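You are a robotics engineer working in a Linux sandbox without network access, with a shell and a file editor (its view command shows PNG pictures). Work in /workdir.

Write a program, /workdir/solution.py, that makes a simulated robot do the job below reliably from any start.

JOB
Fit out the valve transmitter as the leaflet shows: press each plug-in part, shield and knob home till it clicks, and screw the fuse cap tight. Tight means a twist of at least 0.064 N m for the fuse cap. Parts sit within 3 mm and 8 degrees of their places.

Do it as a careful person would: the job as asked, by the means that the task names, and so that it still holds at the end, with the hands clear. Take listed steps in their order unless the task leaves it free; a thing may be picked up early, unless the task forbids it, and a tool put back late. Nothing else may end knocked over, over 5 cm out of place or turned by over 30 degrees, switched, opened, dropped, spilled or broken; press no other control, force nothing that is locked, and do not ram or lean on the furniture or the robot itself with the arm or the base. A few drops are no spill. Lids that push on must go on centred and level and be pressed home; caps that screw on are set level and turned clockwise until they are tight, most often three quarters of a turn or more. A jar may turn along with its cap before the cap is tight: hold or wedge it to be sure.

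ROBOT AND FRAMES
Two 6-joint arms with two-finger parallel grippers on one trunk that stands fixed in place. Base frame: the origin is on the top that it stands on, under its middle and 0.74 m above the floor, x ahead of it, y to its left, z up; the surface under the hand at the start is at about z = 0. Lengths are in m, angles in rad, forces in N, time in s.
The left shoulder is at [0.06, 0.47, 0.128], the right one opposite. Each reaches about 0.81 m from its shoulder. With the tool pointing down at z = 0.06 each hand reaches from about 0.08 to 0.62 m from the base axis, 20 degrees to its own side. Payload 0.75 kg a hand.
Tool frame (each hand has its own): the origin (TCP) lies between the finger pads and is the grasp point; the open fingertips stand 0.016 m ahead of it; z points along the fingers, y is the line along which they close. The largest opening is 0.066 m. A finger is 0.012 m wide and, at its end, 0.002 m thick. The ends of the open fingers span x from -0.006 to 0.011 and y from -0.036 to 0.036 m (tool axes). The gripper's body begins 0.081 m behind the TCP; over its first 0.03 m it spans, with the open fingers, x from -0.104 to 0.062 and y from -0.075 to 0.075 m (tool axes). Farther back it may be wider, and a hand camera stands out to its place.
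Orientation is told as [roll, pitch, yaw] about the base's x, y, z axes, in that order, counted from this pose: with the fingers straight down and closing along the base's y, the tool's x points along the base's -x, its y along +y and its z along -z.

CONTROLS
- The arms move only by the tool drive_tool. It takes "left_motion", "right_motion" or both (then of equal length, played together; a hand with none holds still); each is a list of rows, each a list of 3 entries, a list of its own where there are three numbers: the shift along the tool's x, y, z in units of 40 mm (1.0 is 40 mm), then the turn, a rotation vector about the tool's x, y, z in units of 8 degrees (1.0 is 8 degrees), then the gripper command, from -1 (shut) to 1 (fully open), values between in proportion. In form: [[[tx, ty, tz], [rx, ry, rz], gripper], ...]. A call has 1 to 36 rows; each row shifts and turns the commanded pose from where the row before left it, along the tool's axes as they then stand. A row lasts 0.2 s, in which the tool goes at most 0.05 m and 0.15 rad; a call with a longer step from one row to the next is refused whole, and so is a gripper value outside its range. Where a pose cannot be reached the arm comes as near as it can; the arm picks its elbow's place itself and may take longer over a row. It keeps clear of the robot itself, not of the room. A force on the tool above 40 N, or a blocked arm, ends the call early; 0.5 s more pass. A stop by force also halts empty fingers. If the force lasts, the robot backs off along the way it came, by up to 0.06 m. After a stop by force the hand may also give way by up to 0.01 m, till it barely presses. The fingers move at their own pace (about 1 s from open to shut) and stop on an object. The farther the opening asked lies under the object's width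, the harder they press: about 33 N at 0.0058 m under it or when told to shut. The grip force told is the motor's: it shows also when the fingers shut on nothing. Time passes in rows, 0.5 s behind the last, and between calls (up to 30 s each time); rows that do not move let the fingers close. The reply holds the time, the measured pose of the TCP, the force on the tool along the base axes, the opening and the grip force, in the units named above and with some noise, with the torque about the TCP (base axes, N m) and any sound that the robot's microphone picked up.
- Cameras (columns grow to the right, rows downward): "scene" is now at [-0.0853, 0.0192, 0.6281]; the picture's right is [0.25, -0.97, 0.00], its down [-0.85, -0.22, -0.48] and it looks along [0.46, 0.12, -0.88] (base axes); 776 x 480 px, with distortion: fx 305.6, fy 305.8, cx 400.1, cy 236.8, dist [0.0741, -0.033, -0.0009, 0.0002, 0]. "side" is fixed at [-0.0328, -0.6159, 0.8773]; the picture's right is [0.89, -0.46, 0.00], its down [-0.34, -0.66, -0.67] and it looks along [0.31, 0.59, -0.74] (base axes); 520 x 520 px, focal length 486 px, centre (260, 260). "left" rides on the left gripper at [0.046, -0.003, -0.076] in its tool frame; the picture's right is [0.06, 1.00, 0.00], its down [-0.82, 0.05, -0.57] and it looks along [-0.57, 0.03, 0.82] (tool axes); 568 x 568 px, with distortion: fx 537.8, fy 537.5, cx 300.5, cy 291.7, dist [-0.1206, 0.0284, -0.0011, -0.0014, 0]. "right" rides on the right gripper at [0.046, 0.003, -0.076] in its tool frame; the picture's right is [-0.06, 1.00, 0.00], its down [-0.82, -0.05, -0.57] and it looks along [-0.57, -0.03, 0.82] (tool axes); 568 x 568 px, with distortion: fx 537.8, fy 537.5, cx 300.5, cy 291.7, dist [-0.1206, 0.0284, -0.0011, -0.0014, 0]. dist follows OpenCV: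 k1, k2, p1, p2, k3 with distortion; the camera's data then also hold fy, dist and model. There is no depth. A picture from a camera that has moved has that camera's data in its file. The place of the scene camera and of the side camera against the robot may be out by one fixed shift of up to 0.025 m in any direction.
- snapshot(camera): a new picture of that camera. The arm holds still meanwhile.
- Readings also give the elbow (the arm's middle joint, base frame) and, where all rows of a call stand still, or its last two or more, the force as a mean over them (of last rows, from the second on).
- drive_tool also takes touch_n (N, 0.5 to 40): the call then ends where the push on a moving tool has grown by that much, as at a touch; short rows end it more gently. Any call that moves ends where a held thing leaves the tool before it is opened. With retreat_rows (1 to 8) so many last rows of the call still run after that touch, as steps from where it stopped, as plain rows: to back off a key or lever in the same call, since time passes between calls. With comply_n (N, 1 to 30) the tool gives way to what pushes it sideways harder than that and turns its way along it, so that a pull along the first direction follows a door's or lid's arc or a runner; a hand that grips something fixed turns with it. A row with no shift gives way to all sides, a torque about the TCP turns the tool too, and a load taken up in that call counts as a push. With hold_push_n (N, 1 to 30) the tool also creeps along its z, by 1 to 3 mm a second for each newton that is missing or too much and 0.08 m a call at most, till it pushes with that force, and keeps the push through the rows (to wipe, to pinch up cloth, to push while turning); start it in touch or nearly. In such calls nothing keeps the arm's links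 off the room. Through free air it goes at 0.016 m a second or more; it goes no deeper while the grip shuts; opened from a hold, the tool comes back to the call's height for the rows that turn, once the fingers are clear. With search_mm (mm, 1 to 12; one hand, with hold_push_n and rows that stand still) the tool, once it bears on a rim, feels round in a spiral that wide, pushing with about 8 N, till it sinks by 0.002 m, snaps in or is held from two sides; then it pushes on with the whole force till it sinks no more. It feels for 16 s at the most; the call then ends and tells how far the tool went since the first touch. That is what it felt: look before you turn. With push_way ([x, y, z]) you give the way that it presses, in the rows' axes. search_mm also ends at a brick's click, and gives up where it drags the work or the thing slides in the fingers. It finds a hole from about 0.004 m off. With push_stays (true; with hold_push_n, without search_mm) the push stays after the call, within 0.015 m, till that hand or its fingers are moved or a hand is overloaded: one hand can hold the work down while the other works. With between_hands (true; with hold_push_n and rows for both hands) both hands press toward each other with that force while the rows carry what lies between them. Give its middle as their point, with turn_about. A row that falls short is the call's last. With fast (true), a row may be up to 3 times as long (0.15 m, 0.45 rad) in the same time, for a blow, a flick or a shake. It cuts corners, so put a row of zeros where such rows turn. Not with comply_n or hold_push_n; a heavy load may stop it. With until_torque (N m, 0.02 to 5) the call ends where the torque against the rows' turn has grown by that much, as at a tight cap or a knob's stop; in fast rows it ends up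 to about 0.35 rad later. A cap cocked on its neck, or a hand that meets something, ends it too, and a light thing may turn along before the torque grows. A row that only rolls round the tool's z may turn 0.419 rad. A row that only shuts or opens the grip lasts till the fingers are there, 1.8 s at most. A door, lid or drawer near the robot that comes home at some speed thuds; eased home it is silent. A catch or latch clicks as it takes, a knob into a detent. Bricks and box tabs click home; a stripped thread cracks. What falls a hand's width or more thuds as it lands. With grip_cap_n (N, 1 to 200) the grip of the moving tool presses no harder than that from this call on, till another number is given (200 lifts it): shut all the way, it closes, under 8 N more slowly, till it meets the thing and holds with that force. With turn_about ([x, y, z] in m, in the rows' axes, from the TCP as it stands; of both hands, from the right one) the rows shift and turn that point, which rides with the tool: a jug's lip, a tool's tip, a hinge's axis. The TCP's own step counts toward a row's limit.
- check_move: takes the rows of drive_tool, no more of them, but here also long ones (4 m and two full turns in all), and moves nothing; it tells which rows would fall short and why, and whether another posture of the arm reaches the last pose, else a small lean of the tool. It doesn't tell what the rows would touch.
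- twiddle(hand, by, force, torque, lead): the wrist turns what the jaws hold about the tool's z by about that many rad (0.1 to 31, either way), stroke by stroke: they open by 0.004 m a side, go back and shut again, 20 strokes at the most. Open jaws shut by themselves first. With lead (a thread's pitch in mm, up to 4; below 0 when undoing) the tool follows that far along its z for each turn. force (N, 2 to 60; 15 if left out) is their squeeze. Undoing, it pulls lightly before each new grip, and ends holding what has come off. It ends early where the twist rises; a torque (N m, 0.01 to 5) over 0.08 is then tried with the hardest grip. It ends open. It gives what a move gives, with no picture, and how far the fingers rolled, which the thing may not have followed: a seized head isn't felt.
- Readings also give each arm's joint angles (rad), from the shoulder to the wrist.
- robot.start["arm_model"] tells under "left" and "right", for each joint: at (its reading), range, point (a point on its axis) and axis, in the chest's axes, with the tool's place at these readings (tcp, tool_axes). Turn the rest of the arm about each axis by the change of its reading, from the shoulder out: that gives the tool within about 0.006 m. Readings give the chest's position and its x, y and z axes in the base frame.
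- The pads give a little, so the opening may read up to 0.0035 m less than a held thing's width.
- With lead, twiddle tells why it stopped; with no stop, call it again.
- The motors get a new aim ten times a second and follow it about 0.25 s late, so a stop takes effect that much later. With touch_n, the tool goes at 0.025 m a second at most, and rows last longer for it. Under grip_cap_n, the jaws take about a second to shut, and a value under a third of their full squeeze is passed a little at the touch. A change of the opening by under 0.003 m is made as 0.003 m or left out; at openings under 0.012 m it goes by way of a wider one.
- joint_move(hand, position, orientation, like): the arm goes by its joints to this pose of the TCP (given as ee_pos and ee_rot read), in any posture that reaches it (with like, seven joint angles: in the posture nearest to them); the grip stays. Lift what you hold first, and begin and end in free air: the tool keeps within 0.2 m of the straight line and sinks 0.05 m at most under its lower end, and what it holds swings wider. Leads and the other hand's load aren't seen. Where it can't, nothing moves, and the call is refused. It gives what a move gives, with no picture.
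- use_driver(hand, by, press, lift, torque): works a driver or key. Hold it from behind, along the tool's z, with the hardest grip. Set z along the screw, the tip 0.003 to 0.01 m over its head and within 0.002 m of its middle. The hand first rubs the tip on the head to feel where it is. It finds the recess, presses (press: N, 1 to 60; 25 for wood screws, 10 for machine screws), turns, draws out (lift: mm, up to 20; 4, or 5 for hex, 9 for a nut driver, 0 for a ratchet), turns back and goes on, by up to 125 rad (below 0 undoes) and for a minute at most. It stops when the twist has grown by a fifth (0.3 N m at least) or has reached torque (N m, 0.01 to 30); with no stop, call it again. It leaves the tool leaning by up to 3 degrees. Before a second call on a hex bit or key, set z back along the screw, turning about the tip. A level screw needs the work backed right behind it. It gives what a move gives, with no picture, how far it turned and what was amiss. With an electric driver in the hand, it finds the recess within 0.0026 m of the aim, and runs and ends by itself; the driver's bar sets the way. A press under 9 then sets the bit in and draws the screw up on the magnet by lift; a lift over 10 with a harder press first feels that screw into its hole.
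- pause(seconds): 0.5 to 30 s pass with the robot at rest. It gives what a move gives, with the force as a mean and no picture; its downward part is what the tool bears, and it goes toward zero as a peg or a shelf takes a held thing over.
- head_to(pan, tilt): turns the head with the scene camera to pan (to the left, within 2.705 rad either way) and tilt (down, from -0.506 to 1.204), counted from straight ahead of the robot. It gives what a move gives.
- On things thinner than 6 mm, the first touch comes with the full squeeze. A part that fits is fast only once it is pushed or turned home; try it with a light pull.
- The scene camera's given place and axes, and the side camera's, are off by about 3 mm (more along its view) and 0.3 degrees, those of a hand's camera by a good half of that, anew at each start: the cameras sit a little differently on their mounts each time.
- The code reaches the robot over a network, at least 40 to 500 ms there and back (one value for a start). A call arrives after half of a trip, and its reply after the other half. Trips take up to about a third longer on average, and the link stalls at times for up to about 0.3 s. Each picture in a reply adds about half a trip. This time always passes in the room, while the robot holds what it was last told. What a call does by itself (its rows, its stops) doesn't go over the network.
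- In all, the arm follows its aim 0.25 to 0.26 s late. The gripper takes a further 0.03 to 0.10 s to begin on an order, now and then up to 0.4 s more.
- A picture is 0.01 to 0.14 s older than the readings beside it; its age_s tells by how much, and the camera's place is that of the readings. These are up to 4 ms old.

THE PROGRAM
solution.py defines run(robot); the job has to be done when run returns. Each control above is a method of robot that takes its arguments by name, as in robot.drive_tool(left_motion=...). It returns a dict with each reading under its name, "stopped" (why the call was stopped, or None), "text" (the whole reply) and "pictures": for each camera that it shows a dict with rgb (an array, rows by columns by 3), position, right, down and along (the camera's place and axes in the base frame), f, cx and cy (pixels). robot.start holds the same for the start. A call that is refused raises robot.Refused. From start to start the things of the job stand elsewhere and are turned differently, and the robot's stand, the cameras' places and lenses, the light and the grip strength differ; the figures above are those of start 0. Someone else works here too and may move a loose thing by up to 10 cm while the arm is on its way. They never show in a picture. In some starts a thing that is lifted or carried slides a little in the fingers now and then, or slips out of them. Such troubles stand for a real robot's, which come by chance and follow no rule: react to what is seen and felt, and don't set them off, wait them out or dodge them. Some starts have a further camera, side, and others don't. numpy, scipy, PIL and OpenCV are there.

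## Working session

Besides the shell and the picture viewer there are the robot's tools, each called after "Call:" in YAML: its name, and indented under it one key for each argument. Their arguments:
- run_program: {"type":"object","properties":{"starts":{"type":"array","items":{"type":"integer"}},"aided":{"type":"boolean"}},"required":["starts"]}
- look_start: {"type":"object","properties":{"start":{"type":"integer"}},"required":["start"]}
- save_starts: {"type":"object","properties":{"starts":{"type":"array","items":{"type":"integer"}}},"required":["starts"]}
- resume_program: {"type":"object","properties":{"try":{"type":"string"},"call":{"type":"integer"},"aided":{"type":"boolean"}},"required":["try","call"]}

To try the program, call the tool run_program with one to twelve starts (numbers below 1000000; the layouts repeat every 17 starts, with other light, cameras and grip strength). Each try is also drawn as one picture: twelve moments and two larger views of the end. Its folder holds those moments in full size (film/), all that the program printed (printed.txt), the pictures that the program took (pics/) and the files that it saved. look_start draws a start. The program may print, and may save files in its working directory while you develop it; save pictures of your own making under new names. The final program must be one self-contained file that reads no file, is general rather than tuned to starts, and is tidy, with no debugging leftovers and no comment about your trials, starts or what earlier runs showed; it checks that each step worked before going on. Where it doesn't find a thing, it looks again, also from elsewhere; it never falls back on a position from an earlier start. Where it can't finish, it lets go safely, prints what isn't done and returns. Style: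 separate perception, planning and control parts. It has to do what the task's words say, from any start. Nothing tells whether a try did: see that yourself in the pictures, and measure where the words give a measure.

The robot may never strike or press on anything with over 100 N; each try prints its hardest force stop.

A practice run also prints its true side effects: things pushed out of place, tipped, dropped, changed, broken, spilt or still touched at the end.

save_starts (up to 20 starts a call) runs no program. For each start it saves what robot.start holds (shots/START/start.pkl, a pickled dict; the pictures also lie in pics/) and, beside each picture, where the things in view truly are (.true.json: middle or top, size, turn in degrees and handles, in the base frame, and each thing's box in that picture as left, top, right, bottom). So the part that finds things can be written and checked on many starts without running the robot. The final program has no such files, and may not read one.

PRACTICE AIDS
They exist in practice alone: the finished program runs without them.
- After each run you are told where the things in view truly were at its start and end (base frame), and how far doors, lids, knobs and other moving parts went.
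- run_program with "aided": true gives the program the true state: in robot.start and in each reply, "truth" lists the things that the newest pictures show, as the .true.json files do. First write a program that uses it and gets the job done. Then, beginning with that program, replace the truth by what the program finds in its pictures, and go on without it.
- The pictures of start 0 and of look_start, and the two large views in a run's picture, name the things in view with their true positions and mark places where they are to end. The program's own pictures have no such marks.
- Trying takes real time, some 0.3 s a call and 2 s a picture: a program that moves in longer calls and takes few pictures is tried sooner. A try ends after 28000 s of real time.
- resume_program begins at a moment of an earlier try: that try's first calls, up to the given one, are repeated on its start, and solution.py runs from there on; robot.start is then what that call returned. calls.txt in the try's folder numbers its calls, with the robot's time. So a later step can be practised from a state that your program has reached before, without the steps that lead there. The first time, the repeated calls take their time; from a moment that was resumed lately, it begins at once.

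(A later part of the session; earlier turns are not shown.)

```bash
cd /workdir && cat src/c_outline.py src/f_vision.py src/h_calibration.py
```

```text
# ======================================================================
# Outlines: the edges that a thing shows to a camera (built in mm)
# ======================================================================

def shares(count):
    return (np.arange(count) + 1) / (count + 1)


class Outline:
    """Sample points on sharp edges, round flanks and bevels, and the bodies that hide them."""

    def __init__(self):
        self.edges = np.zeros((0, 6))
        self.flanks = np.zeros((0, 5))
        self.bevels = np.zeros((0, 13))
        self.tubes = np.zeros((0, 6))
        self.boxes = np.zeros((0, 2, 3))

    def circle(self, x, y, z, radius, count=24):
        angle = (np.arange(count) + 0.5) * 2 * np.pi / count
        c, s, zero = np.cos(angle), np.sin(angle), np.zeros(count)
        self.edges = np.r_[self.edges, np.c_[np.c_[x + radius * c, y + radius * s, z + zero] * MM, -s, c, zero]]

    def line(self, start, end, count):
        run = np.subtract(end, start)
        points = (start + shares(count)[:, None] * run) * MM
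        self.edges = np.r_[self.edges, np.c_[points, np.tile(unit(run), (count, 1))]]

    def rectangle(self, x, y, z, half_x, half_y, spacing=4):
        for sign in (-1, 1):
            self.line((x - half_x, y + sign * half_y, z), (x + half_x, y + sign * half_y, z), int(2 * half_x / spacing))
            self.line((x + sign * half_x, y - half_y, z), (x + sign * half_x, y + half_y, z), int(2 * half_y / spacing))

    def flank(self, x, y, lower, upper, count):
        """The side of a cone between two (radius, height) pairs."""
        (r0, z0), (r1, z1) = lower, upper
        rows = [np.r_[np.array([x, y, z0 + t * (z1 - z0), r0 + t * (r1 - r0)]) * MM, (r1 - r0) / (z1 - z0)]
                for t in shares(count)]
        self.flanks = np.r_[self.flanks, rows]

    def tube(self, x, y, bottom, top, inner, outer):
        self.tubes = np.r_[self.tubes, [np.array([x, y, bottom, top, inner, outer]) * MM]]

    def box(self, low, high):
        self.boxes = np.r_[self.boxes, [np.array([low, high]) * MM]]

    def block(self, low, high, radius, spacing):
        """A box with rounded edges."""
        low, high, axes, rows = np.array(low, float), np.array(high, float), np.eye(3), []
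        self.box(low + 0.3 * radius, high - 0.3 * radius)
        for k, a, b in itertools.product(range(3), (-1, 1), (-1, 1)):
            first, second = a * axes[(k + 1) % 3], b * axes[(k + 2) % 3]
            for t in shares(int((high[k] - low[k]) / spacing)):
                point = (low + high) / 2 + (first + second) * ((high - low) / 2 - radius)
                point[k] = low[k] + t * (high[k] - low[k])
                rows.append(np.r_[point * MM, axes[k], first, second, radius * MM])
        self.bevels = np.r_[self.bevels, rows]

    def seen_from(self, eye):
        """Points and directions of the edges that are in sight from a place in the thing's frame."""
        points, directions = [self.edges[:, :3]], [self.edges[:, 3:]]
        x, y, z, radius, slope = self.flanks.T
        grazing = (radius + slope * (eye[Z] - z)) / (np.hypot(eye[X] - x, eye[Y] - y) + 1e-9)
        for sign in (-1, 1):
            angle = np.arctan2(eye[Y] - y, eye[X] - x) + sign * np.arccos(np.clip(grazing, -1, 1))
            c, s, shows = np.cos(angle), np.sin(angle), np.abs(grazing) < 1
            points.append(np.c_[x + radius * c, y + radius * s, z][shows])
            directions.append(np.c_[slope * c, slope * s, np.ones(len(c))][shows])
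        centre, along, first, second, radius = np.split(self.bevels, [3, 6, 9, 12], axis=1)
        normal = unit(np.cross(along, eye - centre))
        normal *= np.sign((normal * (first + second)).sum(1))[:, None]
        shows = ((normal * first).sum(1) > 0) & ((normal * second).sum(1) > 0)
        points = np.concatenate(points + [(centre + radius * normal)[shows]])
        directions = np.concatenate(directions + [along[shows]])
        shows = ~self.hides(points, eye)
        return points[shows], directions[shows]

    def hides(self, points, eye, slack=0.15 * MM):
        """Which points lie behind this thing; a negative slack counts near misses too."""
        ray = eye - points
        ray[np.abs(ray) < 1e-9] = 1e-9
        hidden = np.zeros(len(points), bool)
        if len(self.tubes):
            x, y, bottom, top, inner, outer = self.tubes.T
            px, py, pz = points[:, :1] - x, points[:, 1:2] - y, points[:, 2:]
            dx, dy, dz = ray[:, :1], ray[:, 1:2], ray[:, 2:]
            a, b = (bottom + slack - pz) / dz, (top - slack - pz) / dz
            enter, leave = np.maximum(np.minimum(a, b), 0), np.minimum(np.maximum(a, b), 1)
            nearest = np.clip(-(px * dx + py * dy) / (dx * dx + dy * dy), enter, leave)
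            least, at_entry, at_exit = (np.hypot(px + t * dx, py + t * dy) for t in (nearest, enter, leave))
            in_wall = (least < outer - slack) & (np.maximum(at_entry, at_exit) > inner + slack)
            hidden |= ((leave > enter) & in_wall).any(1)
        if len(self.boxes):
            a = (self.boxes[:, 0] + slack - points[:, None]) / ray[:, None]
            b = (self.boxes[:, 1] - slack - points[:, None]) / ray[:, None]
            hidden |= (np.maximum(np.minimum(a, b).max(2), 0) < np.minimum(np.maximum(a, b).min(2), 1)).any(1)
        return hidden


# ======================================================================
# Perception: pictures, and fitting outlines to them
# ======================================================================

def camera_pose(data):
    axes = np.array([data["right"], data["down"], data["along"]]).T
    return make_pose(Rotation.from_matrix(axes).as_matrix(), data["position"])


class Picture:
    """One picture with its lens; `pose` is the best estimate of where the camera was."""

    def __init__(self, data, side=None, read_q=None, opening=None):
        self.side, self.read_q, self.opening = side, read_q, opening
        self.rgb = np.asarray(data["rgb"])
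        self.pose = camera_pose(data)
        self.lens = np.array([[data["f"], 0, data["cx"]], [0, data.get("fy", data["f"]), data["cy"]], [0, 0, 1]])
        self.distortion = np.array(data.get("dist", np.zeros(5)), float)
        self.size = np.array(self.rgb.shape[1::-1])
        self.blocked = np.zeros(self.rgb.shape[:2], bool)
        self.table = np.zeros(3)
        self._tones = None

    @property
    def tones(self):
        """The colours on a scale on which noise is alike in light and shade."""
        if self._tones is None:
            self._tones = cv2.GaussianBlur(16 * np.sqrt(self.rgb.astype(np.float32) + 6), (0, 0), 0.8)
        return self._tones

    def pixels(self, points):
        """Where points in the camera's frame show."""
        depth = np.maximum(points[..., Z], 1e-3)
        x, y = np.clip(points[..., X] / depth, -1.7, 1.7), np.clip(points[..., Y] / depth, -1.7, 1.7)
        k1, k2, p1, p2, k3 = self.distortion
        r = x * x + y * y
        gain = 1 + r * (k1 + r * (k2 + r * k3))
        bent = np.stack([x * gain + 2 * p1 * x * y + p2 * (r + 2 * x * x),
                         y * gain + 2 * p2 * x * y + p1 * (r + 2 * y * y)], -1)
        return bent * np.diag(self.lens)[:2] + self.lens[:2, 2]

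    def project(self, points):
        """Where points in the base frame show."""
        return self.pixels((points - self.pose[:3, 3]) @ self.pose[:3, :3])

    def sharpness(self, pose):
        """Pixels to the millimetre on a thing, within the range over which edge searches scale with it."""
        return np.clip(self.lens[0, 0] * MM / np.linalg.norm(pose[:3, 3] - self.pose[:3, 3]) / 1.6, 1, 2)

    def shows(self, pixels, border=3):
        """Which pixels are in the picture and not behind the fingers."""
        inside = ((pixels > border) & (pixels < self.size - 1 - border)).all(-1)
        index = np.clip(pixels, 0, self.size - 1).astype(int)
        return inside & ~self.blocked[index[..., 1], index[..., 0]]

    def block_fingers(self, mount, margin=1.2 * MM):
        mask = np.zeros(self.blocked.shape, np.uint8)
        for sign, pair in itertools.product((-1, 1), zip(FINGER, FINGER[1:])):
            corners = np.array([(x, sign * (self.opening / 2 + y), z + margin) for z, least, most, thickness in pair
                                for x in (least - margin, most + margin) for y in (-margin / 2, thickness + margin)])
            seen = move_points(inverse(mount), corners)
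            straight = seen[:, :2] / np.maximum(seen[:, 2:], 0.004)
            rim = cv2.convexHull(straight.astype(np.float32))[:, 0]
            rim = np.clip(np.linspace(rim, np.roll(rim, -1, 0), 8, axis=1).reshape(-1, 2), -0.8, 0.8)
            cv2.fillPoly(mask, [self.pixels(np.c_[rim, np.ones(len(rim))]).round().astype(np.int32)], 1)
        self.blocked = mask > 0


def screened(points, eye, screens, margin=0.5 * MM):
    """Which points are hidden from the eye by the screens, which are (outline, pose) pairs."""
    hidden = np.zeros(len(points), bool)
    for outline, pose in screens:
        into = inverse(pose)
        hidden |= outline.hides(move_points(into, points), into[:3, :3] @ eye + into[:3, 3], -margin)
    return hidden


def edge_samples(picture, outline, pose, screens=()):
    """The visible edge points of a thing: in its own frame, as pixels, and their direction there."""
    eye = inverse(pose) @ picture.pose[:, 3]
    points, directions = outline.seen_from(eye[:3])
    world = move_points(pose, points)
    pixels = picture.project(world)
    shows = picture.shows(pixels) & ((world - picture.pose[:3, 3]) @ picture.pose[:3, Z] > 0.02)
    shows[shows] = ~screened(world[shows], picture.pose[:3, 3], screens)
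    ahead = picture.project(move_points(pose, points[shows] + 1e-4 * directions[shows]))
    return points[shows], pixels[shows], unit(ahead - pixels[shows])


def sample_image(image, pixels):
    pixels = pixels.astype(np.float32)
    return cv2.remap(image, pixels[..., 0], pixels[..., 1], cv2.INTER_LINEAR, borderMode=cv2.BORDER_REPLICATE)


class EdgeMatch:
    """The edges in a picture that lie near those of an outline, and how they pull on its pose."""

    def __init__(self, picture, outline, pose, width, screens=()):
        points, pixels, tangents = edge_samples(picture, outline, pose, screens)
        self.width, self.count = width, len(points)
        if not self.count:
            return
        normals = np.c_[-tangents[:, 1], tangents[:, 0]]
        reach = int(3 * width + 2)
        across = pixels[:, None] + np.arange(-reach - 1, reach + 2)[:, None] * normals[:, None]
        profile = sum(sample_image(picture.tones, across + k * tangents[:, None]) for k in (-1.5, 0, 1.5)) / 3
        slope = np.linalg.norm(profile[:, 2:] - profile[:, :-2], axis=2) / 3.46
        before, here, after = slope[:, :-2], slope[:, 1:-1], slope[:, 2:]
        peak = (here > before) & (here >= after) & (here > 1)
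        nudge = 0.5 * (before - after) / np.minimum(before - 2 * here + after, -1e-6)
        self.offsets = np.arange(-reach + 1, reach) + np.where(peak, nudge, 0)
        self.strengths = np.where(peak, here / (here + 4), 0)
        view = inverse(picture.pose) @ pose
        seen = move_points(view, points)
        pull = np.c_[normals, -(normals * seen[:, :2]).sum(1) / seen[:, Z]] * picture.lens[0, 0] / seen[:, 2:]
        pull = pull @ view[:3, :3]
        self.jacobian = np.c_[pull, np.cross(points, pull)]

    def equations(self, change):
        """Information matrix and vector for a change of pose, and the share of edges that then agree."""
        misses = self.offsets - (self.jacobian @ change)[:, None]
        votes = self.strengths * np.exp(-0.5 * (misses / self.width) ** 2)
        total = votes.sum(1)
        trust = total / (total + 0.08)
        weighted = self.jacobian.T * trust / (2 * self.width) ** 2
        return weighted @ self.jacobian, weighted @ ((votes * self.offsets).sum(1) / (total + 1e-9)), trust.mean()


@dataclass
class Fit:
    pose: np.ndarray
    agreement: float
    count: int
    information: np.ndarray


def fit_outline(picture, outline, guess, spread, widths=(3, 2, 1.5, 1, 0.8), screens=()):
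    """Fits a thing's pose to one picture; spread is how far the guess may be off, in the thing's frame."""
    prior = np.diag(np.asarray(spread, float) ** -2)
    pose = guess
    for width in widths:
        match = EdgeMatch(picture, outline, pose, width, screens)
        if match.count < 8:
            return Fit(guess, 0.0, 0, np.zeros((6, 6)))
        drift, change = to_vector(inverse(guess) @ pose), np.zeros(6)
        for _ in range(5):
            matrix, vector, agreement = match.equations(change)
            change = np.linalg.solve(matrix + prior, vector - prior @ drift)
        pose = pose @ from_vector(change)
    return Fit(pose, agreement, match.count, matrix)


def oriented_edges(tones):
    """For each of eight directions, how much edge runs that way at each pixel."""
    gx, gy = cv2.Sobel(tones, -1, 1, 0) / 8, cv2.Sobel(tones, -1, 0, 1) / 8
    xx, xy, yy = (gx * gx).sum(2), (gx * gy).sum(2), (gy * gy).sum(2)
    maps = []
    for angle in np.arange(8) * np.pi / 8:
        c, s = np.float32(np.cos(angle)), np.float32(np.sin(angle))
        across = np.maximum(c * c * yy - 2 * c * s * xy + s * s * xx, 0)
        edge = np.maximum(np.sqrt(across) - 1.5 * np.sqrt(np.maximum(xx + yy - across, 0)), 0)
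        maps.append(cv2.GaussianBlur(edge / (edge + 8), (0, 0), 0.8))
    return np.array(maps)


def edge_maps(picture, scale):
    """The oriented edges of the shrunk picture."""
    tones = cv2.resize(picture.tones, None, fx=1 / scale, fy=1 / scale, interpolation=cv2.INTER_AREA)
    blocked = cv2.resize(picture.blocked.astype(np.uint8), tones.shape[1::-1]) > 0
    return np.where(blocked, np.float32(0.15), oriented_edges(tones))


def direction_bins(tangents):
    return np.round(np.arctan2(tangents[..., 1], tangents[..., 0]) / np.pi * 8).astype(int) % 8


def search_outline(picture, outline, guesses, reach):
    """Slides the outline over the picture, up to reach pixels from each guess; gives the best pose."""
    half = reach // 2
    maps = np.pad(edge_maps(picture, 2), ((0, 0), (half, half), (half, half)), constant_values=0.15)
    best = (-1, None)
    for guess in guesses:
        points, pixels, tangents = edge_samples(picture, outline, guess)
        if len(points) < 20:
            continue
        cells = np.round(pixels / 2 - 0.25).astype(int)
        score = sum(maps[k, y:y + 2 * half + 1, x:x + 2 * half + 1]
                    for (x, y), k in zip(cells, direction_bins(tangents))) / len(points)
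        if score.max() > best[0]:
            slide = 2 * (np.array(np.unravel_index(score.argmax(), score.shape))[::-1] - half)
            best = (score.max(), (guess, points, pixels + slide))
    if best[1] is None:
        return guesses[0]
    guess, points, pixels = best[1]
    seen = move_points(inverse(picture.pose) @ guess, points)
    _, turn, move = cv2.solvePnP(seen, pixels, picture.lens, picture.distortion, np.zeros(3), np.zeros(3), True)
    return picture.pose @ from_vector(np.r_[move.ravel(), turn.ravel()]) @ inverse(picture.pose) @ guess


# ======================================================================
# Perception: where the hands and their cameras really are
# ======================================================================

OFFSET_SPREAD = np.array([0.015, 0.01, 0.01, 0.04, 0.04, 0.04])
SEATING_SPREAD = np.array([0.003] * 3 + [0.008] * 2)
MOUNT_SPREAD = np.array([0.002] * 3 + [0.004] * 3)
CHASSIS_SPREAD = np.array([0.03, 0.03, 0.05])
READING_SPREAD = np.array([0.0003] * 3 + [0.0013] * 3)


def adjoint(pose):
    """Carries a small motion, shift then turn, from a pose's own frame into the outer one."""
    axes = pose[:3, :3]
    return np.block([[axes, np.cross(pose[:3, 3], axes.T).T], [np.zeros((3, 3)), axes]])


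class Calibration:
    """The chassis pose, joint offsets, camera mounts and arm seatings that best explain views of the chassis."""

    def __init__(self, mounts, chassis):
        self.given_mounts, self.first_chassis = mounts, chassis
        self.spread = np.r_[CHASSIS_SPREAD, np.tile(np.r_[OFFSET_SPREAD, MOUNT_SPREAD, SEATING_SPREAD], 2)]
        self.sightings = []
        self.adopt(np.zeros(len(self.spread)))

    def adopt(self, numbers):
        self.numbers = numbers
        self.chassis = self.first_chassis @ shift(*numbers[:2]) @ spin(Z, numbers[2])
        arms = dict(zip(SIDES, numbers[3:].reshape(2, -1)))
        self.offsets = {side: arms[side][:6] for side in SIDES}
        self.mounts = {side: self.given_mounts[side] @ from_vector(arms[side][6:12]) for side in SIDES}
        self.kinematics = {side: Kinematics(side, from_vector(np.r_[arms[side][12:], 0])) for side in SIDES}

    def camera(self, side, read_q):
        return self.kinematics[side].tool(read_q + self.offsets[side]) @ self.mounts[side]

    def place(self, picture):
        picture.pose = self.camera(picture.side, picture.read_q)
        picture.block_fingers(self.mounts[picture.side])

    def misfits(self, numbers):
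        self.adopt(numbers)
        rows = []
        for side in SIDES:
            own = [sighting for sighting in self.sightings if sighting[0] == side]
            if own:
                read_q, unview, whitener = (np.array(column) for column in list(zip(*own))[1:])
                error = inverse(self.camera(side, read_q)) @ self.chassis @ unview
                vectors = np.c_[error[:, :3, 3], Rotation.from_matrix(error[:, :3, :3]).as_rotvec()]
                rows.append((whitener @ vectors[..., None]).ravel())
        return np.concatenate(rows + [numbers / self.spread])

    def sight(self, picture, fit):
        """Keeps a fit of the chassis if it is sound."""
        if fit.count < 120 or fit.agreement < 0.55:
            return
        view = inverse(picture.pose) @ fit.pose
        carry = adjoint(view)
        scatter = carry @ np.linalg.inv(fit.information + np.eye(6)) @ carry.T + np.diag(READING_SPREAD ** 2)
        whitener = np.linalg.inv(np.linalg.cholesky(scatter))
        self.sightings.append((picture.side, picture.read_q, inverse(view), whitener))

    def solve(self):
        for loss, scale in (("soft_l1", 3), ("cauchy", 3)):
            self.adopt(least_squares(self.misfits, self.numbers, x_scale=self.spread, loss=loss, f_scale=scale).x)

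    def learn(self, pictures):
        """Calibrates from scratch; gives, for each arm, how many views agree with the result."""
        for rough in (True, False):
            self.sightings = []
            for picture in pictures:
                self.place(picture)
                guess = self.chassis
                if len(edge_samples(picture, CHASSIS_OUTLINE, guess)[0]) < (300 if rough else 120):
                    continue
                if rough:
                    changes = shift(z=np.array([-0.012, 0, 0.012]))[:, None] @ spin(Z, np.linspace(-0.08, 0.08, 5))
                    guesses = picture.pose @ changes.reshape(-1, 4, 4) @ inverse(picture.pose) @ guess
                    guess = search_outline(picture, CHASSIS_OUTLINE, guesses, 110)
                widths = (4, 3, 2, 1.5, 1, 0.8) if rough else (2, 1.5, 1, 0.8, 0.7)
                self.sight(picture, fit_outline(picture, CHASSIS_OUTLINE, guess, [0.01] * 3 + [0.05] * 3, widths))
            self.solve()
        for picture in pictures:
            self.place(picture)
        sides = sorted((sighting[0] for sighting in self.sightings), key=SIDES.index)
        errors = np.linalg.norm(self.misfits(self.numbers)[:6 * len(sides)].reshape(-1, 6), axis=1)
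        return {side: sum(s == side and error < 7 for s, error in zip(sides, errors)) for side in SIDES}


def find_chassis(picture):
    """The chassis in a picture of the head's camera, as a pose level on the table; None if it is not seen."""
    guesses = [shift(0.33, 0.015, DECK_HEIGHT + rise) @ spin(Z, turn)
               for rise in (-0.03, 0, 0.03) for turn in np.linspace(-0.2, 0.2, 9)]
    guess = search_outline(picture, CHASSIS_OUTLINE, guesses, 90)
    fit = fit_outline(picture, CHASSIS_OUTLINE, guess, [0.02] * 6)
    if fit.agreement < 0.55:
        return None
    return shift(fit.pose[X, 3], fit.pose[Y, 3], DECK_HEIGHT) @ spin(Z, np.arctan2(fit.pose[Y, X], fit.pose[X, X]))


def anchor_head_picture(picture, chassis):
    """Corrects the head camera's place by where it sees the chassis."""
    guesses = shift(z=np.array([-0.025, 0, 0.025])) @ chassis
    guess = search_outline(picture, CHASSIS_OUTLINE, guesses, 50)
    fit = fit_outline(picture, CHASSIS_OUTLINE, guess, [0.02] * 3 + [0.006] * 3)
    if fit.agreement > 0.5:
        picture.pose = chassis @ inverse(fit.pose) @ picture.pose


def find_leaflet(picture, chassis):
    """The leaflet's pose from a picture of the head's camera; None if it is not seen."""
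    maps = edge_maps(picture, 2)
    best = (0, None)
    slides = shift(*np.meshgrid(np.arange(-0.06, 0.061, 0.004), np.arange(-0.16, 0.161, 0.004))).reshape(-1, 4, 4)
    for turn, lean in itertools.product(np.arange(-10, 11, 1.5) * DEG, LEAFLET_LEAN + np.array([-4, 0, 4]) * DEG):
        guess = chassis @ shift(0.2, 0, 0.005 - DECK_HEIGHT) @ spin(Z, turn) @ spin(Y, -lean)
        points, _, tangents = edge_samples(picture, LEAFLET_OUTLINE, guess)
        pixels = picture.project(move_points(slides @ guess, points))
        cells = (np.clip(pixels, 0, picture.size - 2) / 2).astype(int)
        score = (maps[direction_bins(tangents), cells[..., 1], cells[..., 0]] * picture.shows(pixels)).mean(1)
        if score.max() > best[0]:
            best = (score.max(), slides[score.argmax()] @ guess)
    if best[1] is None:
        return None
    fit = fit_outline(picture, LEAFLET_OUTLINE, best[1], [0.002, 0.005, 0.003, 0.02, 0.02, 0.01], (2, 1.5, 1))
    return fit.pose if fit.agreement > 0.6 else None
```

```bash
cd /workdir && cat src/i_detect.py src/k_bench.py src/n_views.py
```

```text
# ======================================================================
# Perception: measuring a part
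# ======================================================================

VIEW_SLACK = np.array([0.0004] * 3 + [0.002] * 3)


def resting_spread(part, reach=0.004, turn=0.1):
    """How far a part on the table may be from a guess, in its own frame."""
    up = np.abs(part.pose[Z, :3]) > 0.7
    turns = np.where(up, turn, 0.012)
    if part.kind.is_round:
        turns[Z] = 1e-4
    return np.r_[np.where(up, 0.0008, reach), turns]


def fit_views(pictures, outline, guess, spread, widths, screens=(), slack=VIEW_SLACK):
    """Fits one pose to several pictures, each of which may be a little off; gives it and how each picture sees it."""
    prior, own_prior = np.diag(np.asarray(spread) ** -2.0), np.diag(slack ** -2)
    pose, errors = guess, np.zeros((len(pictures), 6))

    def as_seen():
        return [p.pose @ from_vector(error) @ inverse(p.pose) @ pose for p, error in zip(pictures, errors)]

    for width in widths:
        views = []
        for index, (picture, seen) in enumerate(zip(pictures, as_seen())):
            match = EdgeMatch(picture, outline, seen, width * picture.sharpness(seen), screens)
            if match.count >= 8:
                views.append((index, match, adjoint(inverse(seen) @ picture.pose)))
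        drift, change, steps = to_vector(inverse(guess) @ pose), np.zeros(6), np.zeros_like(errors)
        for _ in range(3):
            matrix, vector, solvers = prior.copy(), -prior @ drift, []
            for index, match, carry in views:
                information, pull, _ = match.equations(change + carry @ steps[index])
                own = np.linalg.inv(carry.T @ information @ carry + own_prior)
                own_pull, link = carry.T @ pull - own_prior @ errors[index], information @ carry
                matrix += information - link @ own @ link.T
                vector += pull - link @ own @ own_pull
                solvers.append((index, own, own_pull, link))
            change = np.linalg.solve(matrix, vector)
            for index, own, own_pull, link in solvers:
                steps[index] = own @ (own_pull - link.T @ change)
        pose, errors = pose @ from_vector(change), errors + steps
    return pose, as_seen()


def edge_evidence(picture, outline, pose, screens=()):
    """For each edge point in sight, how clearly the picture has an edge there that runs the right way, from 0 to 1."""
    _, pixels, tangents = edge_samples(picture, outline, pose, screens)
    if not len(pixels):
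        return np.zeros(0)
    normals = np.c_[-tangents[:, 1], tangents[:, 0]]
    grid = np.stack(np.meshgrid(np.arange(-2, 3), (-1.5, 0, 1.5)), -1).reshape(-1, 2)
    patches = sample_image(picture.tones, pixels[:, None] + grid[:, :1] * normals[:, None] + grid[:, 1:] * tangents[:, None])
    patches = patches.reshape(-1, 3, 5, 3)
    across = np.linalg.norm((patches[:, :, 2:] - patches[:, :, :-2]).mean(1), axis=2).max(1) / 2
    along = np.linalg.norm((patches[:, 2, 1:4] - patches[:, 0, 1:4]).mean(1), axis=1) / 3
    edge = np.maximum(across - 2 * along - 0.4, 0)
    return edge / (edge + 2.5)


def colour_features(rgb):
    red, green, blue = np.moveaxis(np.log(rgb.astype(np.float32) + 4), -1, 0)
    return np.stack([red - green, blue - green, (red + green + blue) / 3], -1)


def colour_match(features, colour):
    return np.exp(-0.25 * (((features - np.float32(colour[0])) / np.float32(colour[1])) ** 2).sum(-1))


def seen_colours(picture, kind, pose, screens):
    """The colour, against the table's, of each coloured stretch of a part; nan where it is out of sight."""
    eye = (inverse(pose) @ picture.pose[:, 3])[:3]
    colours = np.full((len(kind.colours), 3), np.nan)
    for row, (bottom, top, _) in zip(colours, kind.colours):
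        grid = np.meshgrid(*[np.linspace(-0.45, 0.45, 3) * half for half in kind.half], np.linspace(bottom, top, 4))
        points = np.stack(grid, -1).reshape(-1, 3) * MM
        if abs(pose[Z, Z]) < 0.7:
            points[:, :2] += 0.6 * unit(eye[:2]) * kind.half * MM
        world = move_points(pose, points)
        pixels = picture.project(world)
        shows = picture.shows(pixels) & ~screened(world, picture.pose[:3, 3], screens)
        if shows.mean() > 0.6:
            row[:] = np.median(colour_features(sample_image(picture.rgb, pixels[None, shows])[0]), 0) - picture.table
    return colours


def best_pictures(pictures, point, screens, count):
    """The pictures that show a point best."""
    showing = [p for p in pictures if p.shows(p.project(point), 25) and (inverse(p.pose) @ np.r_[point, 1])[Z] > 0.03
               and not screened(point[None], p.pose[:3, 3], screens)[0]]
    return sorted(showing, key=lambda p: np.linalg.norm(p.pose[:3, 3] - point))[:count]


def appraise(part, pictures, screens, widths=(2.5, 1.6, 1)):
    """Refines the pose of a part on the table, and scores how well its edges and colours match."""
    kind = part.kind
    pictures = best_pictures(pictures, part.middle, screens, 5)
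    part.pose, seen = fit_views(pictures, kind.outline, part.pose, resting_spread(part), widths, screens)
    edges = [edge_evidence(p, kind.outline, pose, screens) for p, pose in zip(pictures, seen)]
    colours = [seen_colours(p, kind, pose, screens) for p, pose in zip(pictures, seen)]
    matches = []
    for index, (_, _, colour) in enumerate(kind.colours):
        found = [row[index] for row in colours if not np.isnan(row[index, 0])]
        matches.append(colour_match(np.median(found, 0), colour) if found else 0.4)
    edge = np.concatenate(edges + [np.zeros(30)]).mean()
    part.score = float(edge * np.mean(matches) ** 0.5)
    return part


# ======================================================================
# Perception: finding parts on the table
# ======================================================================

CELL = 0.0015
LEAST_SCORE = 0.25
LEVELS = np.array([0, 5, 10, 15, 20, 30, 38]) * MM


class TopView:
    """Edges and colours of many pictures, laid together on level planes over a patch of the table."""

    def __init__(self, pictures, low, high, screens, is_open):
        self.low = np.array(low)
        self.x, self.y = np.meshgrid(*[np.arange(a, b, CELL) for a, b in zip(low, high)])
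        self.is_open = is_open(np.stack([self.x, self.y, np.full_like(self.x, 0.005)], -1))
        edges = np.zeros((len(LEVELS), 8) + self.x.shape, np.float32)
        colours = np.zeros((len(LEVELS),) + self.x.shape + (3,), np.float32)
        weights = np.full((len(LEVELS),) + self.x.shape, 1e-3, np.float32)
        for picture in pictures:
            for level, height in enumerate(LEVELS):
                window, pixels, weight = self.coverage(picture, height, screens)
                if window is not None:
                    edges[level][(slice(None),) + window] += weight * oriented_edges(sample_image(picture.tones, pixels))
                    features = colour_features(sample_image(picture.rgb, pixels)) - picture.table
                    colours[level][window] += weight[..., None] * features
                    weights[level][window] += weight
        self.edges = edges / (weights[:, None] + 0.25)
        self.colours = colours / weights[..., None]

    def coverage(self, picture, height, screens):
        """The cells that a picture shows at a height: their window, their pixels and how well they are seen."""
        coarse = np.stack(np.broadcast_arrays(self.x[::4, ::4], self.y[::4, ::4], height), -1)
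        eye = picture.pose[:3, 3]
        steep = unit(eye - coarse)[..., Z]
        shows = picture.shows(picture.project(coarse)) & (steep > 0.6) & ((coarse - eye) @ picture.pose[:3, Z] > 0.03)
        shows[shows] = ~screened(coarse[shows], eye, screens)
        if not shows.any():
            return None, None, None
        rows, columns = np.nonzero(shows)
        window = np.s_[4 * rows.min():4 * rows.max() + 1, 4 * columns.min():4 * columns.max() + 1]
        pixels = picture.project(np.stack(np.broadcast_arrays(self.x[window], self.y[window], height), -1))
        weight = np.kron(shows * steep ** 4, np.ones((4, 4)))[window] * picture.shows(pixels)
        return window, pixels, cv2.erode(weight.astype(np.float32), np.ones((3, 3)))

    def summed(self, maps, offsets):
        """For each cell, the mean of what the maps hold at the offsets from it."""
        total = np.zeros(self.x.shape, np.float32)
        rows, columns = total.shape
        for image, (dx, dy) in zip(maps, np.round(offsets / CELL).astype(int)):
            total[max(-dy, 0):rows - max(dy, 0), max(-dx, 0):columns - max(dx, 0)] += \
                image[max(dy, 0):rows + min(dy, 0), max(dx, 0):columns + min(dx, 0)]
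        return total / len(offsets)

    def scores(self, kind, pose, tints):
        """How much each cell looks like the middle of a part in this pose."""
        points, directions = kind.outline.seen_from((inverse(pose) @ (0, 0, 5, 1))[:3])
        points, directions = move_points(pose, points), directions @ pose[:3, :3].T
        kept = np.flatnonzero(np.abs(directions[:, Z]) < 0.8)
        kept = kept[::max(len(kept) // 45, 1)]
        levels, ways = np.abs(points[kept, Z:] - LEVELS).argmin(1), direction_bins(directions[kept, :2])
        edge = self.summed([self.edges[level, way] for level, way in zip(levels, ways)], points[kept, :2])
        spots = [(tint, (pose @ (0, 0, z * MM, 1))[:2]) for tint, (bottom, top, _) in zip(tints, kind.colours)
                 for z in np.linspace(bottom, top, 3)]
        tint = self.summed([image for image, _ in spots], np.array([offset for _, offset in spots]))
        return edge * np.sqrt(tint + 0.05)

    def candidates(self, kind, posture, count):
        """The likeliest places of a kind of part in a posture."""
        rest = resting_pose(kind, posture)
        upright = abs(rest[Z, Z]) > 0.7
        level = np.abs((kind.height if upright else 2 * rest[Z, 3] / MM - 2) * MM - LEVELS).argmin()
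        tints = [cv2.blur(colour_match(self.colours[level], colour), (3, 3)) for _, _, colour in kind.colours]
        turns = [0.0] if upright and kind.is_round else np.arange(0, 360, 6 if kind.height > 55 else 10) * DEG
        best, best_turn = np.zeros(self.x.shape, np.float32), np.zeros(self.x.shape)
        for turn in turns:
            scores = self.scores(kind, spin(Z, turn) @ rest, tints) * self.is_open
            best_turn[scores > best] = turn
            best = np.maximum(best, scores)
        found = []
        for _ in range(count):
            cell = np.unravel_index(best.argmax(), best.shape)
            pose = shift(self.x[cell], self.y[cell]) @ spin(Z, best_turn[cell]) @ rest
            found.append(Part(kind, pose, posture, float(best[cell])))
            best[np.hypot(self.x - self.x[cell], self.y - self.y[cell]) < 0.012] = 0
        return found

    def leave_out(self, part):
        points = np.stack([self.x, self.y, np.full_like(self.x, part.middle[Z])], -1)
        self.is_open &= part.solids()[0].distance(points) > 0.003


def marks_evidence(pictures, kind, pose, screens):
    """The summed evidence for a part's one-ended details, and the number of points that it rests on."""
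    seen = fit_views(pictures, kind.outline, pose, [0.001] * 3 + [0.01, 0.01, 1e-4], (1.2, 0.8), screens)[1]
    evidence = np.concatenate([edge_evidence(p, kind.marks, view, screens) for p, view in zip(pictures, seen)])
    return evidence.sum(), len(evidence)


def right_way_round(part, pictures, screens):
    """Of a lying part and the same part turned end for end, the one that matches better, and by how much."""
    turned = part.pose @ shift(z=part.kind.height * MM) @ spin(int(np.abs(part.pose[Z, :2]).argmax()), np.pi)
    both = [appraise(Part(part.kind, pose, part.posture), pictures, screens) for pose in (part.pose, turned)]
    merits = np.array([candidate.score for candidate in both])
    near = best_pictures(pictures, part.middle, screens, 5)
    if part.kind.marks is not None and near:
        for index, candidate in enumerate(both):
            total, count = marks_evidence(near, part.kind, candidate.pose, screens)
            merits[index] += (total + 0.1 * 10) / (count + 10)
    return both[merits.argmax()], np.ptp(merits)


def find_parts(view, pictures, screens, lacking, known, any_posture):
    """Looks for so many parts of each kind, the biggest first, apart from the known ones."""
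    found = []
    for part in known:
        view.leave_out(part)
    for kind in sorted((KINDS[name] for name in lacking), key=lambda k: -k.height * np.prod(k.half)):
        postures = postures_of(kind) if any_posture else postures_of(kind)[:1]
        candidates = [appraise(candidate, pictures, screens) for posture in postures
                      for candidate in view.candidates(kind, posture, lacking[kind.name] + 2)]
        chosen = []
        for part in sorted(candidates, key=lambda candidate: -candidate.score):
            clashes = any(part.overlaps(other) for other in known + found + chosen)
            if part.score > LEAST_SCORE and not clashes and len(chosen) < lacking[kind.name]:
                chosen.append(part if abs(part.pose[Z, Z]) > 0.7 else right_way_round(part, pictures, screens)[0])
                view.leave_out(part)
        found += chosen
    return found


# ======================================================================
# Perception: what is known of the bench
# ======================================================================

UNKNOWN_HEIGHT = 0.045
# Until the chassis and the leaflet are found, the arms stay out of everywhere that they may be.
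UNKNOWN_SOLIDS = [Solid.box(shift(), (0.17, 0.48), (-0.22, 0.25), (0, 0.115)),
                  Solid.box(shift(), (0.46, 0.9), (-0.32, 0.35), (0, 0.14)),
                  Solid.box(shift(), (0.52, 0.9), (-0.32, 0.35), (0, 0.29)),
                  Solid.box(shift(), (-1, 1), (0.585, 0.9), (0, 1)), Solid.box(shift(), (0.68, 1), (-1, 1), (0, 1))]


class Bench:
    def __init__(self):
        self.calibration = None
        self.leaflet = None
        self.surveyed = False
        self.parts = []
        self.table_colours = dict.fromkeys(SIDES, np.zeros(3))

    @property
    def chassis(self):
        return self.calibration.chassis

    def fixtures(self):
        if self.leaflet is None:
            return list(UNKNOWN_SOLIDS)
        return chassis_solids(self.chassis) + [leaflet_solid(self.leaflet)]

    def solids(self, without=None):
        """Everything that is in an arm's way."""
        lying_about = [part for part in self.parts if part is not without and part.pose is not None]
        return self.fixtures() + [solid for part in lying_about for solid in part.solids()]

    def screens(self):
        return [(BULK_OUTLINE, self.chassis), (LEAFLET_OUTLINE, self.leaflet)]

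    def is_open(self, points, margin=0.0):
        """Which points, just over the table, are clear of its fixtures."""
        on_table = (points - self.chassis[:3, 3]) @ self.chassis[:3, :2] / MM
        free = ((on_table > TABLE[0]) & (on_table < TABLE[1])).all(-1)
        in_leaflet = (points - self.leaflet[:3, 3]) @ self.leaflet[:3, :2] / MM
        free &= (in_leaflet[..., X] < 0) | (np.abs(in_leaflet[..., Y]) > LEAFLET_SIZE[1] / 2)
        bulk = [box_solid(self.chassis, corners) for corners in [FOOTPRINT] + RACKS]
        for solid in bulk + POLE_SOLIDS + base_solids("left") + base_solids("right"):
            free &= solid.distance(points) > margin
        return free

    def open_table(self, spacing, margin=0.0):
        """A grid of points just over the table, where there are no fixtures."""
        x, y = np.meshgrid(*[np.arange(low * MM, high * MM, spacing) for low, high in zip(*TABLE)])
        points = move_points(self.chassis, np.c_[x.ravel(), y.ravel(), np.full(x.size, 0.01 - DECK_HEIGHT)])
        return points[self.is_open(points, margin) & (points[:, X] > -0.02)]

    def note_table_colour(self, picture):
        points = self.open_table(0.012, 0.004) * (1, 1, 0)
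        pixels = picture.project(points)
        shows = picture.shows(pixels) & ((points - picture.pose[:3, 3]) @ picture.pose[:3, Z] > 0.03)
        shows[shows] = ~screened(points[shows], picture.pose[:3, 3], self.screens(), 0.003)
        if shows.sum() > 25:
            colours = colour_features(sample_image(picture.rgb, pixels[None, shows])[0])
            self.table_colours[picture.side] = np.median(colours, 0)
        picture.table = self.table_colours[picture.side]


# ======================================================================
# Planning: where to look from
# ======================================================================

def camera_ring(target, distances, tilts, bearings=12, rolls=12):
    """Camera poses that look at a target from above and from all round."""
    grid = np.meshgrid(distances, np.array(tilts) * DEG, np.arange(bearings) * 2 * np.pi / bearings,
                       np.arange(rolls) * 2 * np.pi / rolls)
    distance, tilt, bearing, roll = (column.ravel() for column in grid)
    cameras = shift(*target) @ spin(Z, bearing) @ spin(Y, tilt) @ shift(z=distance) @ spin(X, np.pi) @ spin(Z, roll)
    return cameras[(tilt > 0) | (bearing == 0)]


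def reachable_views(space, mount, cameras):
    """Those cameras that the arm can safely take up, and its postures for them."""
    q = space.kinematics.joints(cameras @ inverse(mount))
    usable = space.joint_room(q) > 0.04
    usable[usable] = space.clearance(q[usable], FULL_OPENING) > 0.015
    return cameras[usable], q[usable]


def nearest_first(start, postures):
    """The postures in an order that makes for a short tour."""
    left, tour = list(postures), []
    while left:
        start = left.pop(int(np.argmin([joint_distance(start, q) for q in left])))
        tour.append(start)
    return tour


def calibration_views(space, mount, chassis, count, taken):
    """Views of the chassis in postures that differ as much as may be."""
    rings = [camera_ring((chassis @ (0, y, 0, 1))[:3], (0.2, 0.26), (15, 35, 50)) for y in (-0.04, 0.04)]
    postures = reachable_views(space, mount, np.concatenate(rings))[1]
    chosen = list(taken)
    for _ in range(min(count, len(postures))):
        unlike = np.linalg.norm((postures[:, None] - chosen) * (2, 1, 1, 1, 1, 0.7), axis=2).min(1)
        chosen.append(postures[unlike.argmax()])
    return chosen[len(taken):]


def in_sight(picture, cameras, points, screens):
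    """For each camera pose, which points it would show well; the picture lends its lens and finger mask."""
    seen = move_points(inverse(cameras), points)
    pixels = picture.pixels(seen)
    shows = seen[..., Z] > 0.05
    for step in ((0, 0), (-22, 0), (22, 0), (0, 22), (0, -22)):
        shows &= picture.shows(pixels + step)
    eyes = cameras[:, :3, 3]
    shows &= unit(eyes[:, None] - points)[..., Z] > np.cos(42 * DEG)
    for row, eye in zip(shows, eyes):
        row[row] = ~screened(points[row], eye, screens, 6 * MM)
    return shows


def covering_views(views, sights, wanted, least_gain):
    """Picks views, (camera, item) pairs, until each point is in sight as often as wanted, as far as that goes."""
    wanted, sights, chosen = wanted.copy(), sights.copy(), []
    eyes = np.array([camera[:3, 3] for camera, _ in views])
    while len(views):
        gain = sights @ np.maximum(wanted, 0) ** 2
        best = gain.argmax()
        if gain[best] < least_gain:
            break
        chosen.append(views[best][1])
        wanted -= sights[best]
        sights[np.linalg.norm(eyes - eyes[best], axis=1) < 0.07] &= ~sights[best]
    return chosen
```

```bash
cd /workdir && cat src/m_paths.py src/o_grasps.py
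```

```text
# ======================================================================
# Planning: free space and paths
# ======================================================================

FAR = 0.04
TRAVEL_CLEARANCE = 0.012
JOINT_WEIGHT = np.array([1.6, 1.6, 1.3, 0.8, 0.8, 0.6])
NO_LOAD = np.zeros((0, 4))


def arm_balls(kinematics, q, opening, load=NO_LOAD):
    """Centres (..., n, 3) and radii (n) of the balls on the upper arm, the forearm and the hand."""
    hand = np.concatenate([GRIPPER_BALLS, finger_balls(opening), load])
    groups = zip(kinematics.links(q), (UPPER_ARM_BALLS, FOREARM_BALLS, hand))
    return [(move_points(pose, balls[:, :3]), balls[:, 3]) for pose, balls in groups]


def gap_between(centres, radii, other_centres, other_radii):
    squares = (centres ** 2).sum(-1)[..., :, None] + (other_centres ** 2).sum(-1)[..., None, :]
    apart = np.sqrt(np.maximum(squares - 2 * centres @ np.swapaxes(other_centres, -1, -2), 0))
    return (apart - radii[:, None] - other_radii).min((-1, -2), initial=FAR + 0.02)


def gap_to_solids(centres, radii, solids, gap):
    """Narrows the gaps found so far, up to FAR, by those between each set of balls (m, n, 3) and the solids."""
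    gap = np.minimum(gap, FAR)
    low, high = (centres - radii[:, None]).min(1), (centres + radii[:, None]).max(1)
    for solid in solids:
        middle = solid.pose[:3, 3]
        apart = np.maximum(low - middle - solid.extent, middle - solid.extent - high).max(1)
        near = (apart < gap) & (gap > -0.006)
        if near.any():
            gap[near] = np.minimum(gap[near], (solid.distance(centres[near]) - radii).min(1))
    return gap


class FreeSpace:
    """What one arm has to keep clear of at present."""

    def __init__(self, kinematics, offsets, table_height, solids, other_q):
        side = kinematics.side
        self.side, self.kinematics, self.table_height = side, kinematics, table_height
        self.low, self.high = JOINT_RANGE[side] + offsets
        self.solids = solids + base_solids(OTHER_SIDE[side]) + POLE_SOLIDS
        groups = arm_balls(NOMINAL[OTHER_SIDE[side]], other_q, FULL_OPENING)
        centres, radii = (np.concatenate(column) for column in zip(*groups))
        self.other_arm = centres[radii > 0.012], radii[radii > 0.012] + 0.03

    def joint_room(self, q):
        """How far the joint nearest to its limit is from it; negative where q is out of range."""
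        return np.nan_to_num(np.minimum(q - self.low, self.high - q).min(-1), nan=-1.0)

    def clearance(self, q, opening, load=NO_LOAD):
        """The least gap, up to FAR, at each of the postures q (m, 6); negative where one is not usable."""
        return self.gaps(q, opening, load).min(0)

    def gaps(self, q, opening, load=NO_LOAD):
        """As clearance, with the gap between the table and the fingertips or their load told apart."""
        gaps = np.full((2, len(q)), -1.0)
        usable = np.flatnonzero(self.joint_room(q) > 0)
        for start in range(0, len(usable), 400):
            chunk = usable[start:start + 400]
            gaps[:, chunk] = self._gaps(q[chunk], opening, load)
        return gaps

    def _gaps(self, q, opening, load):
        upper, fore, hand = arm_balls(self.kinematics, q, opening, load)
        heights = hand[0][..., Z] - hand[1] - self.table_height
        own = len(GRIPPER_BALLS)
        gap = np.minimum(heights[:, :own].min(1), (fore[0][..., Z] - fore[1]).min(1) - self.table_height)
        for balls, solids in ((hand, self.solids + base_solids(self.side)), (fore, self.solids), (upper, self.solids)):
            gap = gap_to_solids(*balls, solids, gap)
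        clear = gap > -0.002
        bulky = hand[1] > 0.012
        upper, fore = (upper[0][clear], upper[1]), (fore[0][clear], fore[1])
        body = hand[0][clear][:, bulky], hand[1][bulky]
        sticking_out = hand[0][clear, :own - 3], hand[1][:own - 3]
        gap[clear] = np.min([gap[clear], gap_between(*body, *upper) - 0.015, gap_between(*sticking_out, *fore) + 0.025,
                             gap_between(*body, *self.other_arm), gap_between(*fore, *self.other_arm)], axis=0)
        return gap, heights[:, own:].min(1)


def joint_distance(a, b):
    return np.linalg.norm((a - b) * JOINT_WEIGHT, axis=-1)


def joint_line(start, end, step=0.03):
    return np.linspace(start, end, int(joint_distance(start, end) / step) + 2)


def straight_line(kinematics, start, end, step=0.004):
    """Postures that take the tool straight from one pose to another."""
    change = to_vector(inverse(start) @ end)
    count = int(max(np.linalg.norm(change[:3]), 0.1 * np.linalg.norm(change[3:])) / step) + 2
    return kinematics.joints(np.array([blend(start, end, share) for share in np.linspace(0, 1, count)]))


class PathFinder:
    """Finds a way between two postures, as a list of corners in joint space."""

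    def __init__(self, space, start, goal, opening, load):
        self.space, self.opening, self.load = space, opening, load
        self.ends = np.array([start, goal])
        self.end_gaps = space.clearance(self.ends, opening, load)
        self.random = np.random.default_rng(0)

    def is_free(self, a, b):
        line = joint_line(a, b)
        from_ends = joint_distance(line[:, None], self.ends)
        needed = np.minimum(TRAVEL_CLEARANCE, (self.end_gaps - 0.001 + 0.03 * from_ends).min(1))
        return (self.space.clearance(line, self.opening, self.load) >= needed).all()

    def raised(self, q):
        """Postures with the tool straight above where it is at q."""
        kinematics = self.space.kinematics
        above = kinematics.joints(shift(z=np.array([0.03, 0.07, 0.12])) @ kinematics.tool(q))
        return [q] + [p for p in above if self.space.joint_room(p) > 0 and self.is_free(q, p)]

    def find(self):
        start, goal = self.ends
        if self.is_free(start, goal):
            return [start, goal]
        trees = [[[end, p] for p in self.raised(end)] for end in (start, goal)]
        for a, b in sorted(itertools.product(*trees), key=lambda pair: sum(joint_distance(*w) for w in pair)):
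            if self.is_free(a[-1], b[-1]):
                return self.shortened(a + b[::-1])
        for round_number in range(600):
            low = np.maximum(self.ends.min(0) - 0.3 - round_number / 200, self.space.low)
            high = np.minimum(self.ends.max(0) + 0.3 + round_number / 200, self.space.high)
            sample = self.random.uniform(low, high)
            if self.space.clearance(sample[None], self.opening, self.load)[0] < TRAVEL_CLEARANCE:
                continue
            ways = [self.extend(tree, sample) for tree in trees]
            if all(ways):
                return self.shortened(ways[0] + ways[1][::-1])
        return None

    def extend(self, tree, sample):
        for way in sorted(tree, key=lambda w: joint_distance(w[-1], sample))[:3]:
            if self.is_free(way[-1], sample):
                tree.append(way + [sample])
                return tree[-1]
        return None

    def shortened(self, corners):
        for _ in range(2):
            dense = [q for a, b in zip(corners, corners[1:]) for q in joint_line(a, b, 0.4)[:-1]] + [corners[-1]]
            corners, i = [dense[0]], 0
            while i < len(dense) - 1:
                i = next((j for j in range(len(dense) - 1, i + 1, -1) if self.is_free(dense[i], dense[j])), i + 1)
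                corners.append(dense[i])
            corners.reverse()
        return corners


# ======================================================================
# Planning: how to hold a part
# ======================================================================

FINGER_CORNERS = np.array([(x, 0, z) for z, least, most, _ in FINGER for x in (least, most)])
LEAST_GAP = 0.0008
RISE = 0.035


def pad_points(step=0.001, border=0.0015):
    """Points on the part of a finger's face that can be relied on to hold."""
    heights = np.arange(FINGER[0, 0] - border, -0.012, -step)
    least, most = (np.interp(-heights, -FINGER[:, 0], FINGER[:, column]) for column in (1, 2))
    return np.array([(x, 0, z) for z, a, b in zip(heights, least, most) for x in np.arange(a + border, b - border, step)])


PAD = pad_points()


@dataclass
class Grasps:
    """Ways to hold a kind of part: tool poses in its frame, the width held and how badly each one holds."""
    poses: np.ndarray
    widths: np.ndarray
    costs: np.ndarray

    def __getitem__(self, index):
        return Grasps(self.poses[index], self.widths[index], self.costs[index])

    def __len__(self):
        return len(self.costs)


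def hold_costs(kind, across, poses):
    """How badly the pads hold in each of the tool poses; across is the part's half size along the pads."""
    bottom, top, _ = HOLDS[kind.name]
    pads = move_points(poses, PAD) / MM
    touch = (np.abs(pads[..., X]) < (1.0 if kind.is_round else across - 1)) & (pads[..., Z] > bottom) & (pads[..., Z] < top)
    count = touch.sum(1) + 1e-9
    centre = (pads * touch[..., None]).sum(1) / count[:, None]
    lever = (np.linalg.norm(pads - centre[:, None], axis=2) * touch).sum(1) / count
    costs = 6 / np.clip(lever, 0.1, 4.5) + 0.25 * np.abs(centre[:, X]) + 0.01 * np.abs(centre[:, Z] - 0.6 * kind.height)
    return np.where(lever > 1.2, costs, np.inf)


def grasps_of(kind, lowest, lying):
    """For each tilt of the tool against the part's axis, a few good holds with the fingers above a height."""
    rows = []
    for way, width in enumerate(HOLDS[kind.name][2][:1 if kind.half[X] == kind.half[Y] else 2]):
        across = kind.half[way]
        x, z = np.meshgrid(np.arange(-18, 18.1, 1), np.arange(lowest, kind.height + 12, 1.5))
        for tilt in np.arange(-100, 101, 5) * DEG:
            poses = shift(x.ravel() * MM, 0, z.ravel() * MM) @ spin(Y, tilt) @ FINGERS_DOWN
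            corners = move_points(poses, FINGER_CORNERS) / MM
            usable = corners[..., Z].min(1) > lowest
            if lying:
                usable &= (-np.sign(tilt + 1e-9) * corners[..., X]).max(1) < across - 1.3
            poses, reach = poses[usable], corners[usable, :, Z].min(1)
            costs = hold_costs(kind, across, poses) + 0.3 * (tilt / (60 * DEG)) ** 2
            for least_height in np.arange(lowest, kind.height, max(4, kind.height / 9)):
                band = np.where((reach >= least_height) & (reach < least_height + max(4, kind.height / 9)), costs, np.inf)
                if len(band) and band.min() < 7:
                    rows.append((spin(Z, way * np.pi / 2) @ poses[band.argmin()], width * MM, band.min()))
    return Grasps(*(np.array(column) for column in zip(*rows)))


def like_turns(kind):
    """The turns about its axis that leave a part looking the same."""
    count = 24 if kind.is_round else 4 if kind.half[X] == kind.half[Y] else 2
    return spin(Z, np.arange(count) * 2 * np.pi / count)


@dataclass
class Access:
    """For each grasp, the best way for one arm to be at a part in some place."""
    costs: np.ndarray
    poses: np.ndarray       # the part's pose, turned about its axis to suit
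    openings: np.ndarray


def access(space, kind, pose, grasps, rise=RISE, near=None):
    """Which grasps an arm can take up on a part at a pose, coming straight down from a rise above."""
    turned = pose @ like_turns(kind)
    tools = turned @ grasps.poses[:, None]
    q = space.kinematics.joints(tools)
    room = np.minimum(space.joint_room(q), space.joint_room(space.kinematics.joints(shift(z=rise) @ tools)))
    slant = np.abs(tools[..., Z, Y])
    costs = 0.1 / np.maximum(room, 1e-3) + 4 * slant ** 2 + 0.15 * q[..., 3] ** 2 + 0.03 * q[..., 5] ** 2
    costs += 0.1 / np.maximum(np.nan_to_num(2.95 - q[..., 2]), 1e-3)
    costs[~(room > 0.025) | (slant > 0.55) | (tools[..., Z, Z] > 0.05)] = np.inf
    openings = np.zeros(costs.shape)
    gaps = np.full(costs.shape, np.inf)
    for width in np.unique(grasps.widths):
        left = np.isfinite(costs) & (grasps.widths == width)[:, None]
        for spare, penalty in ((0.016, 0), (0.007, 1)):
            index = np.nonzero(left)
            gap, tip_gap = space.gaps(q[index], min(width + spare, FULL_OPENING))
            cost = np.where((gap > LEAST_GAP) & (tip_gap > LEAST_GAP), penalty + 0.008 / np.maximum(gap, 1e-4), np.inf)
            better = cost < gaps[index]
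            gaps[index] = np.minimum(gaps[index], cost)
            openings[index] = np.where(better, min(width + spare, FULL_OPENING), openings[index])
            left[index] = (cost > 2) & (gap > -0.006) & (tip_gap > -0.003)
    costs = costs + gaps
    best = costs.argmin(1)
    rows = np.arange(len(grasps))
    return Access(costs[rows, best], turned[best], openings[rows, best])
```

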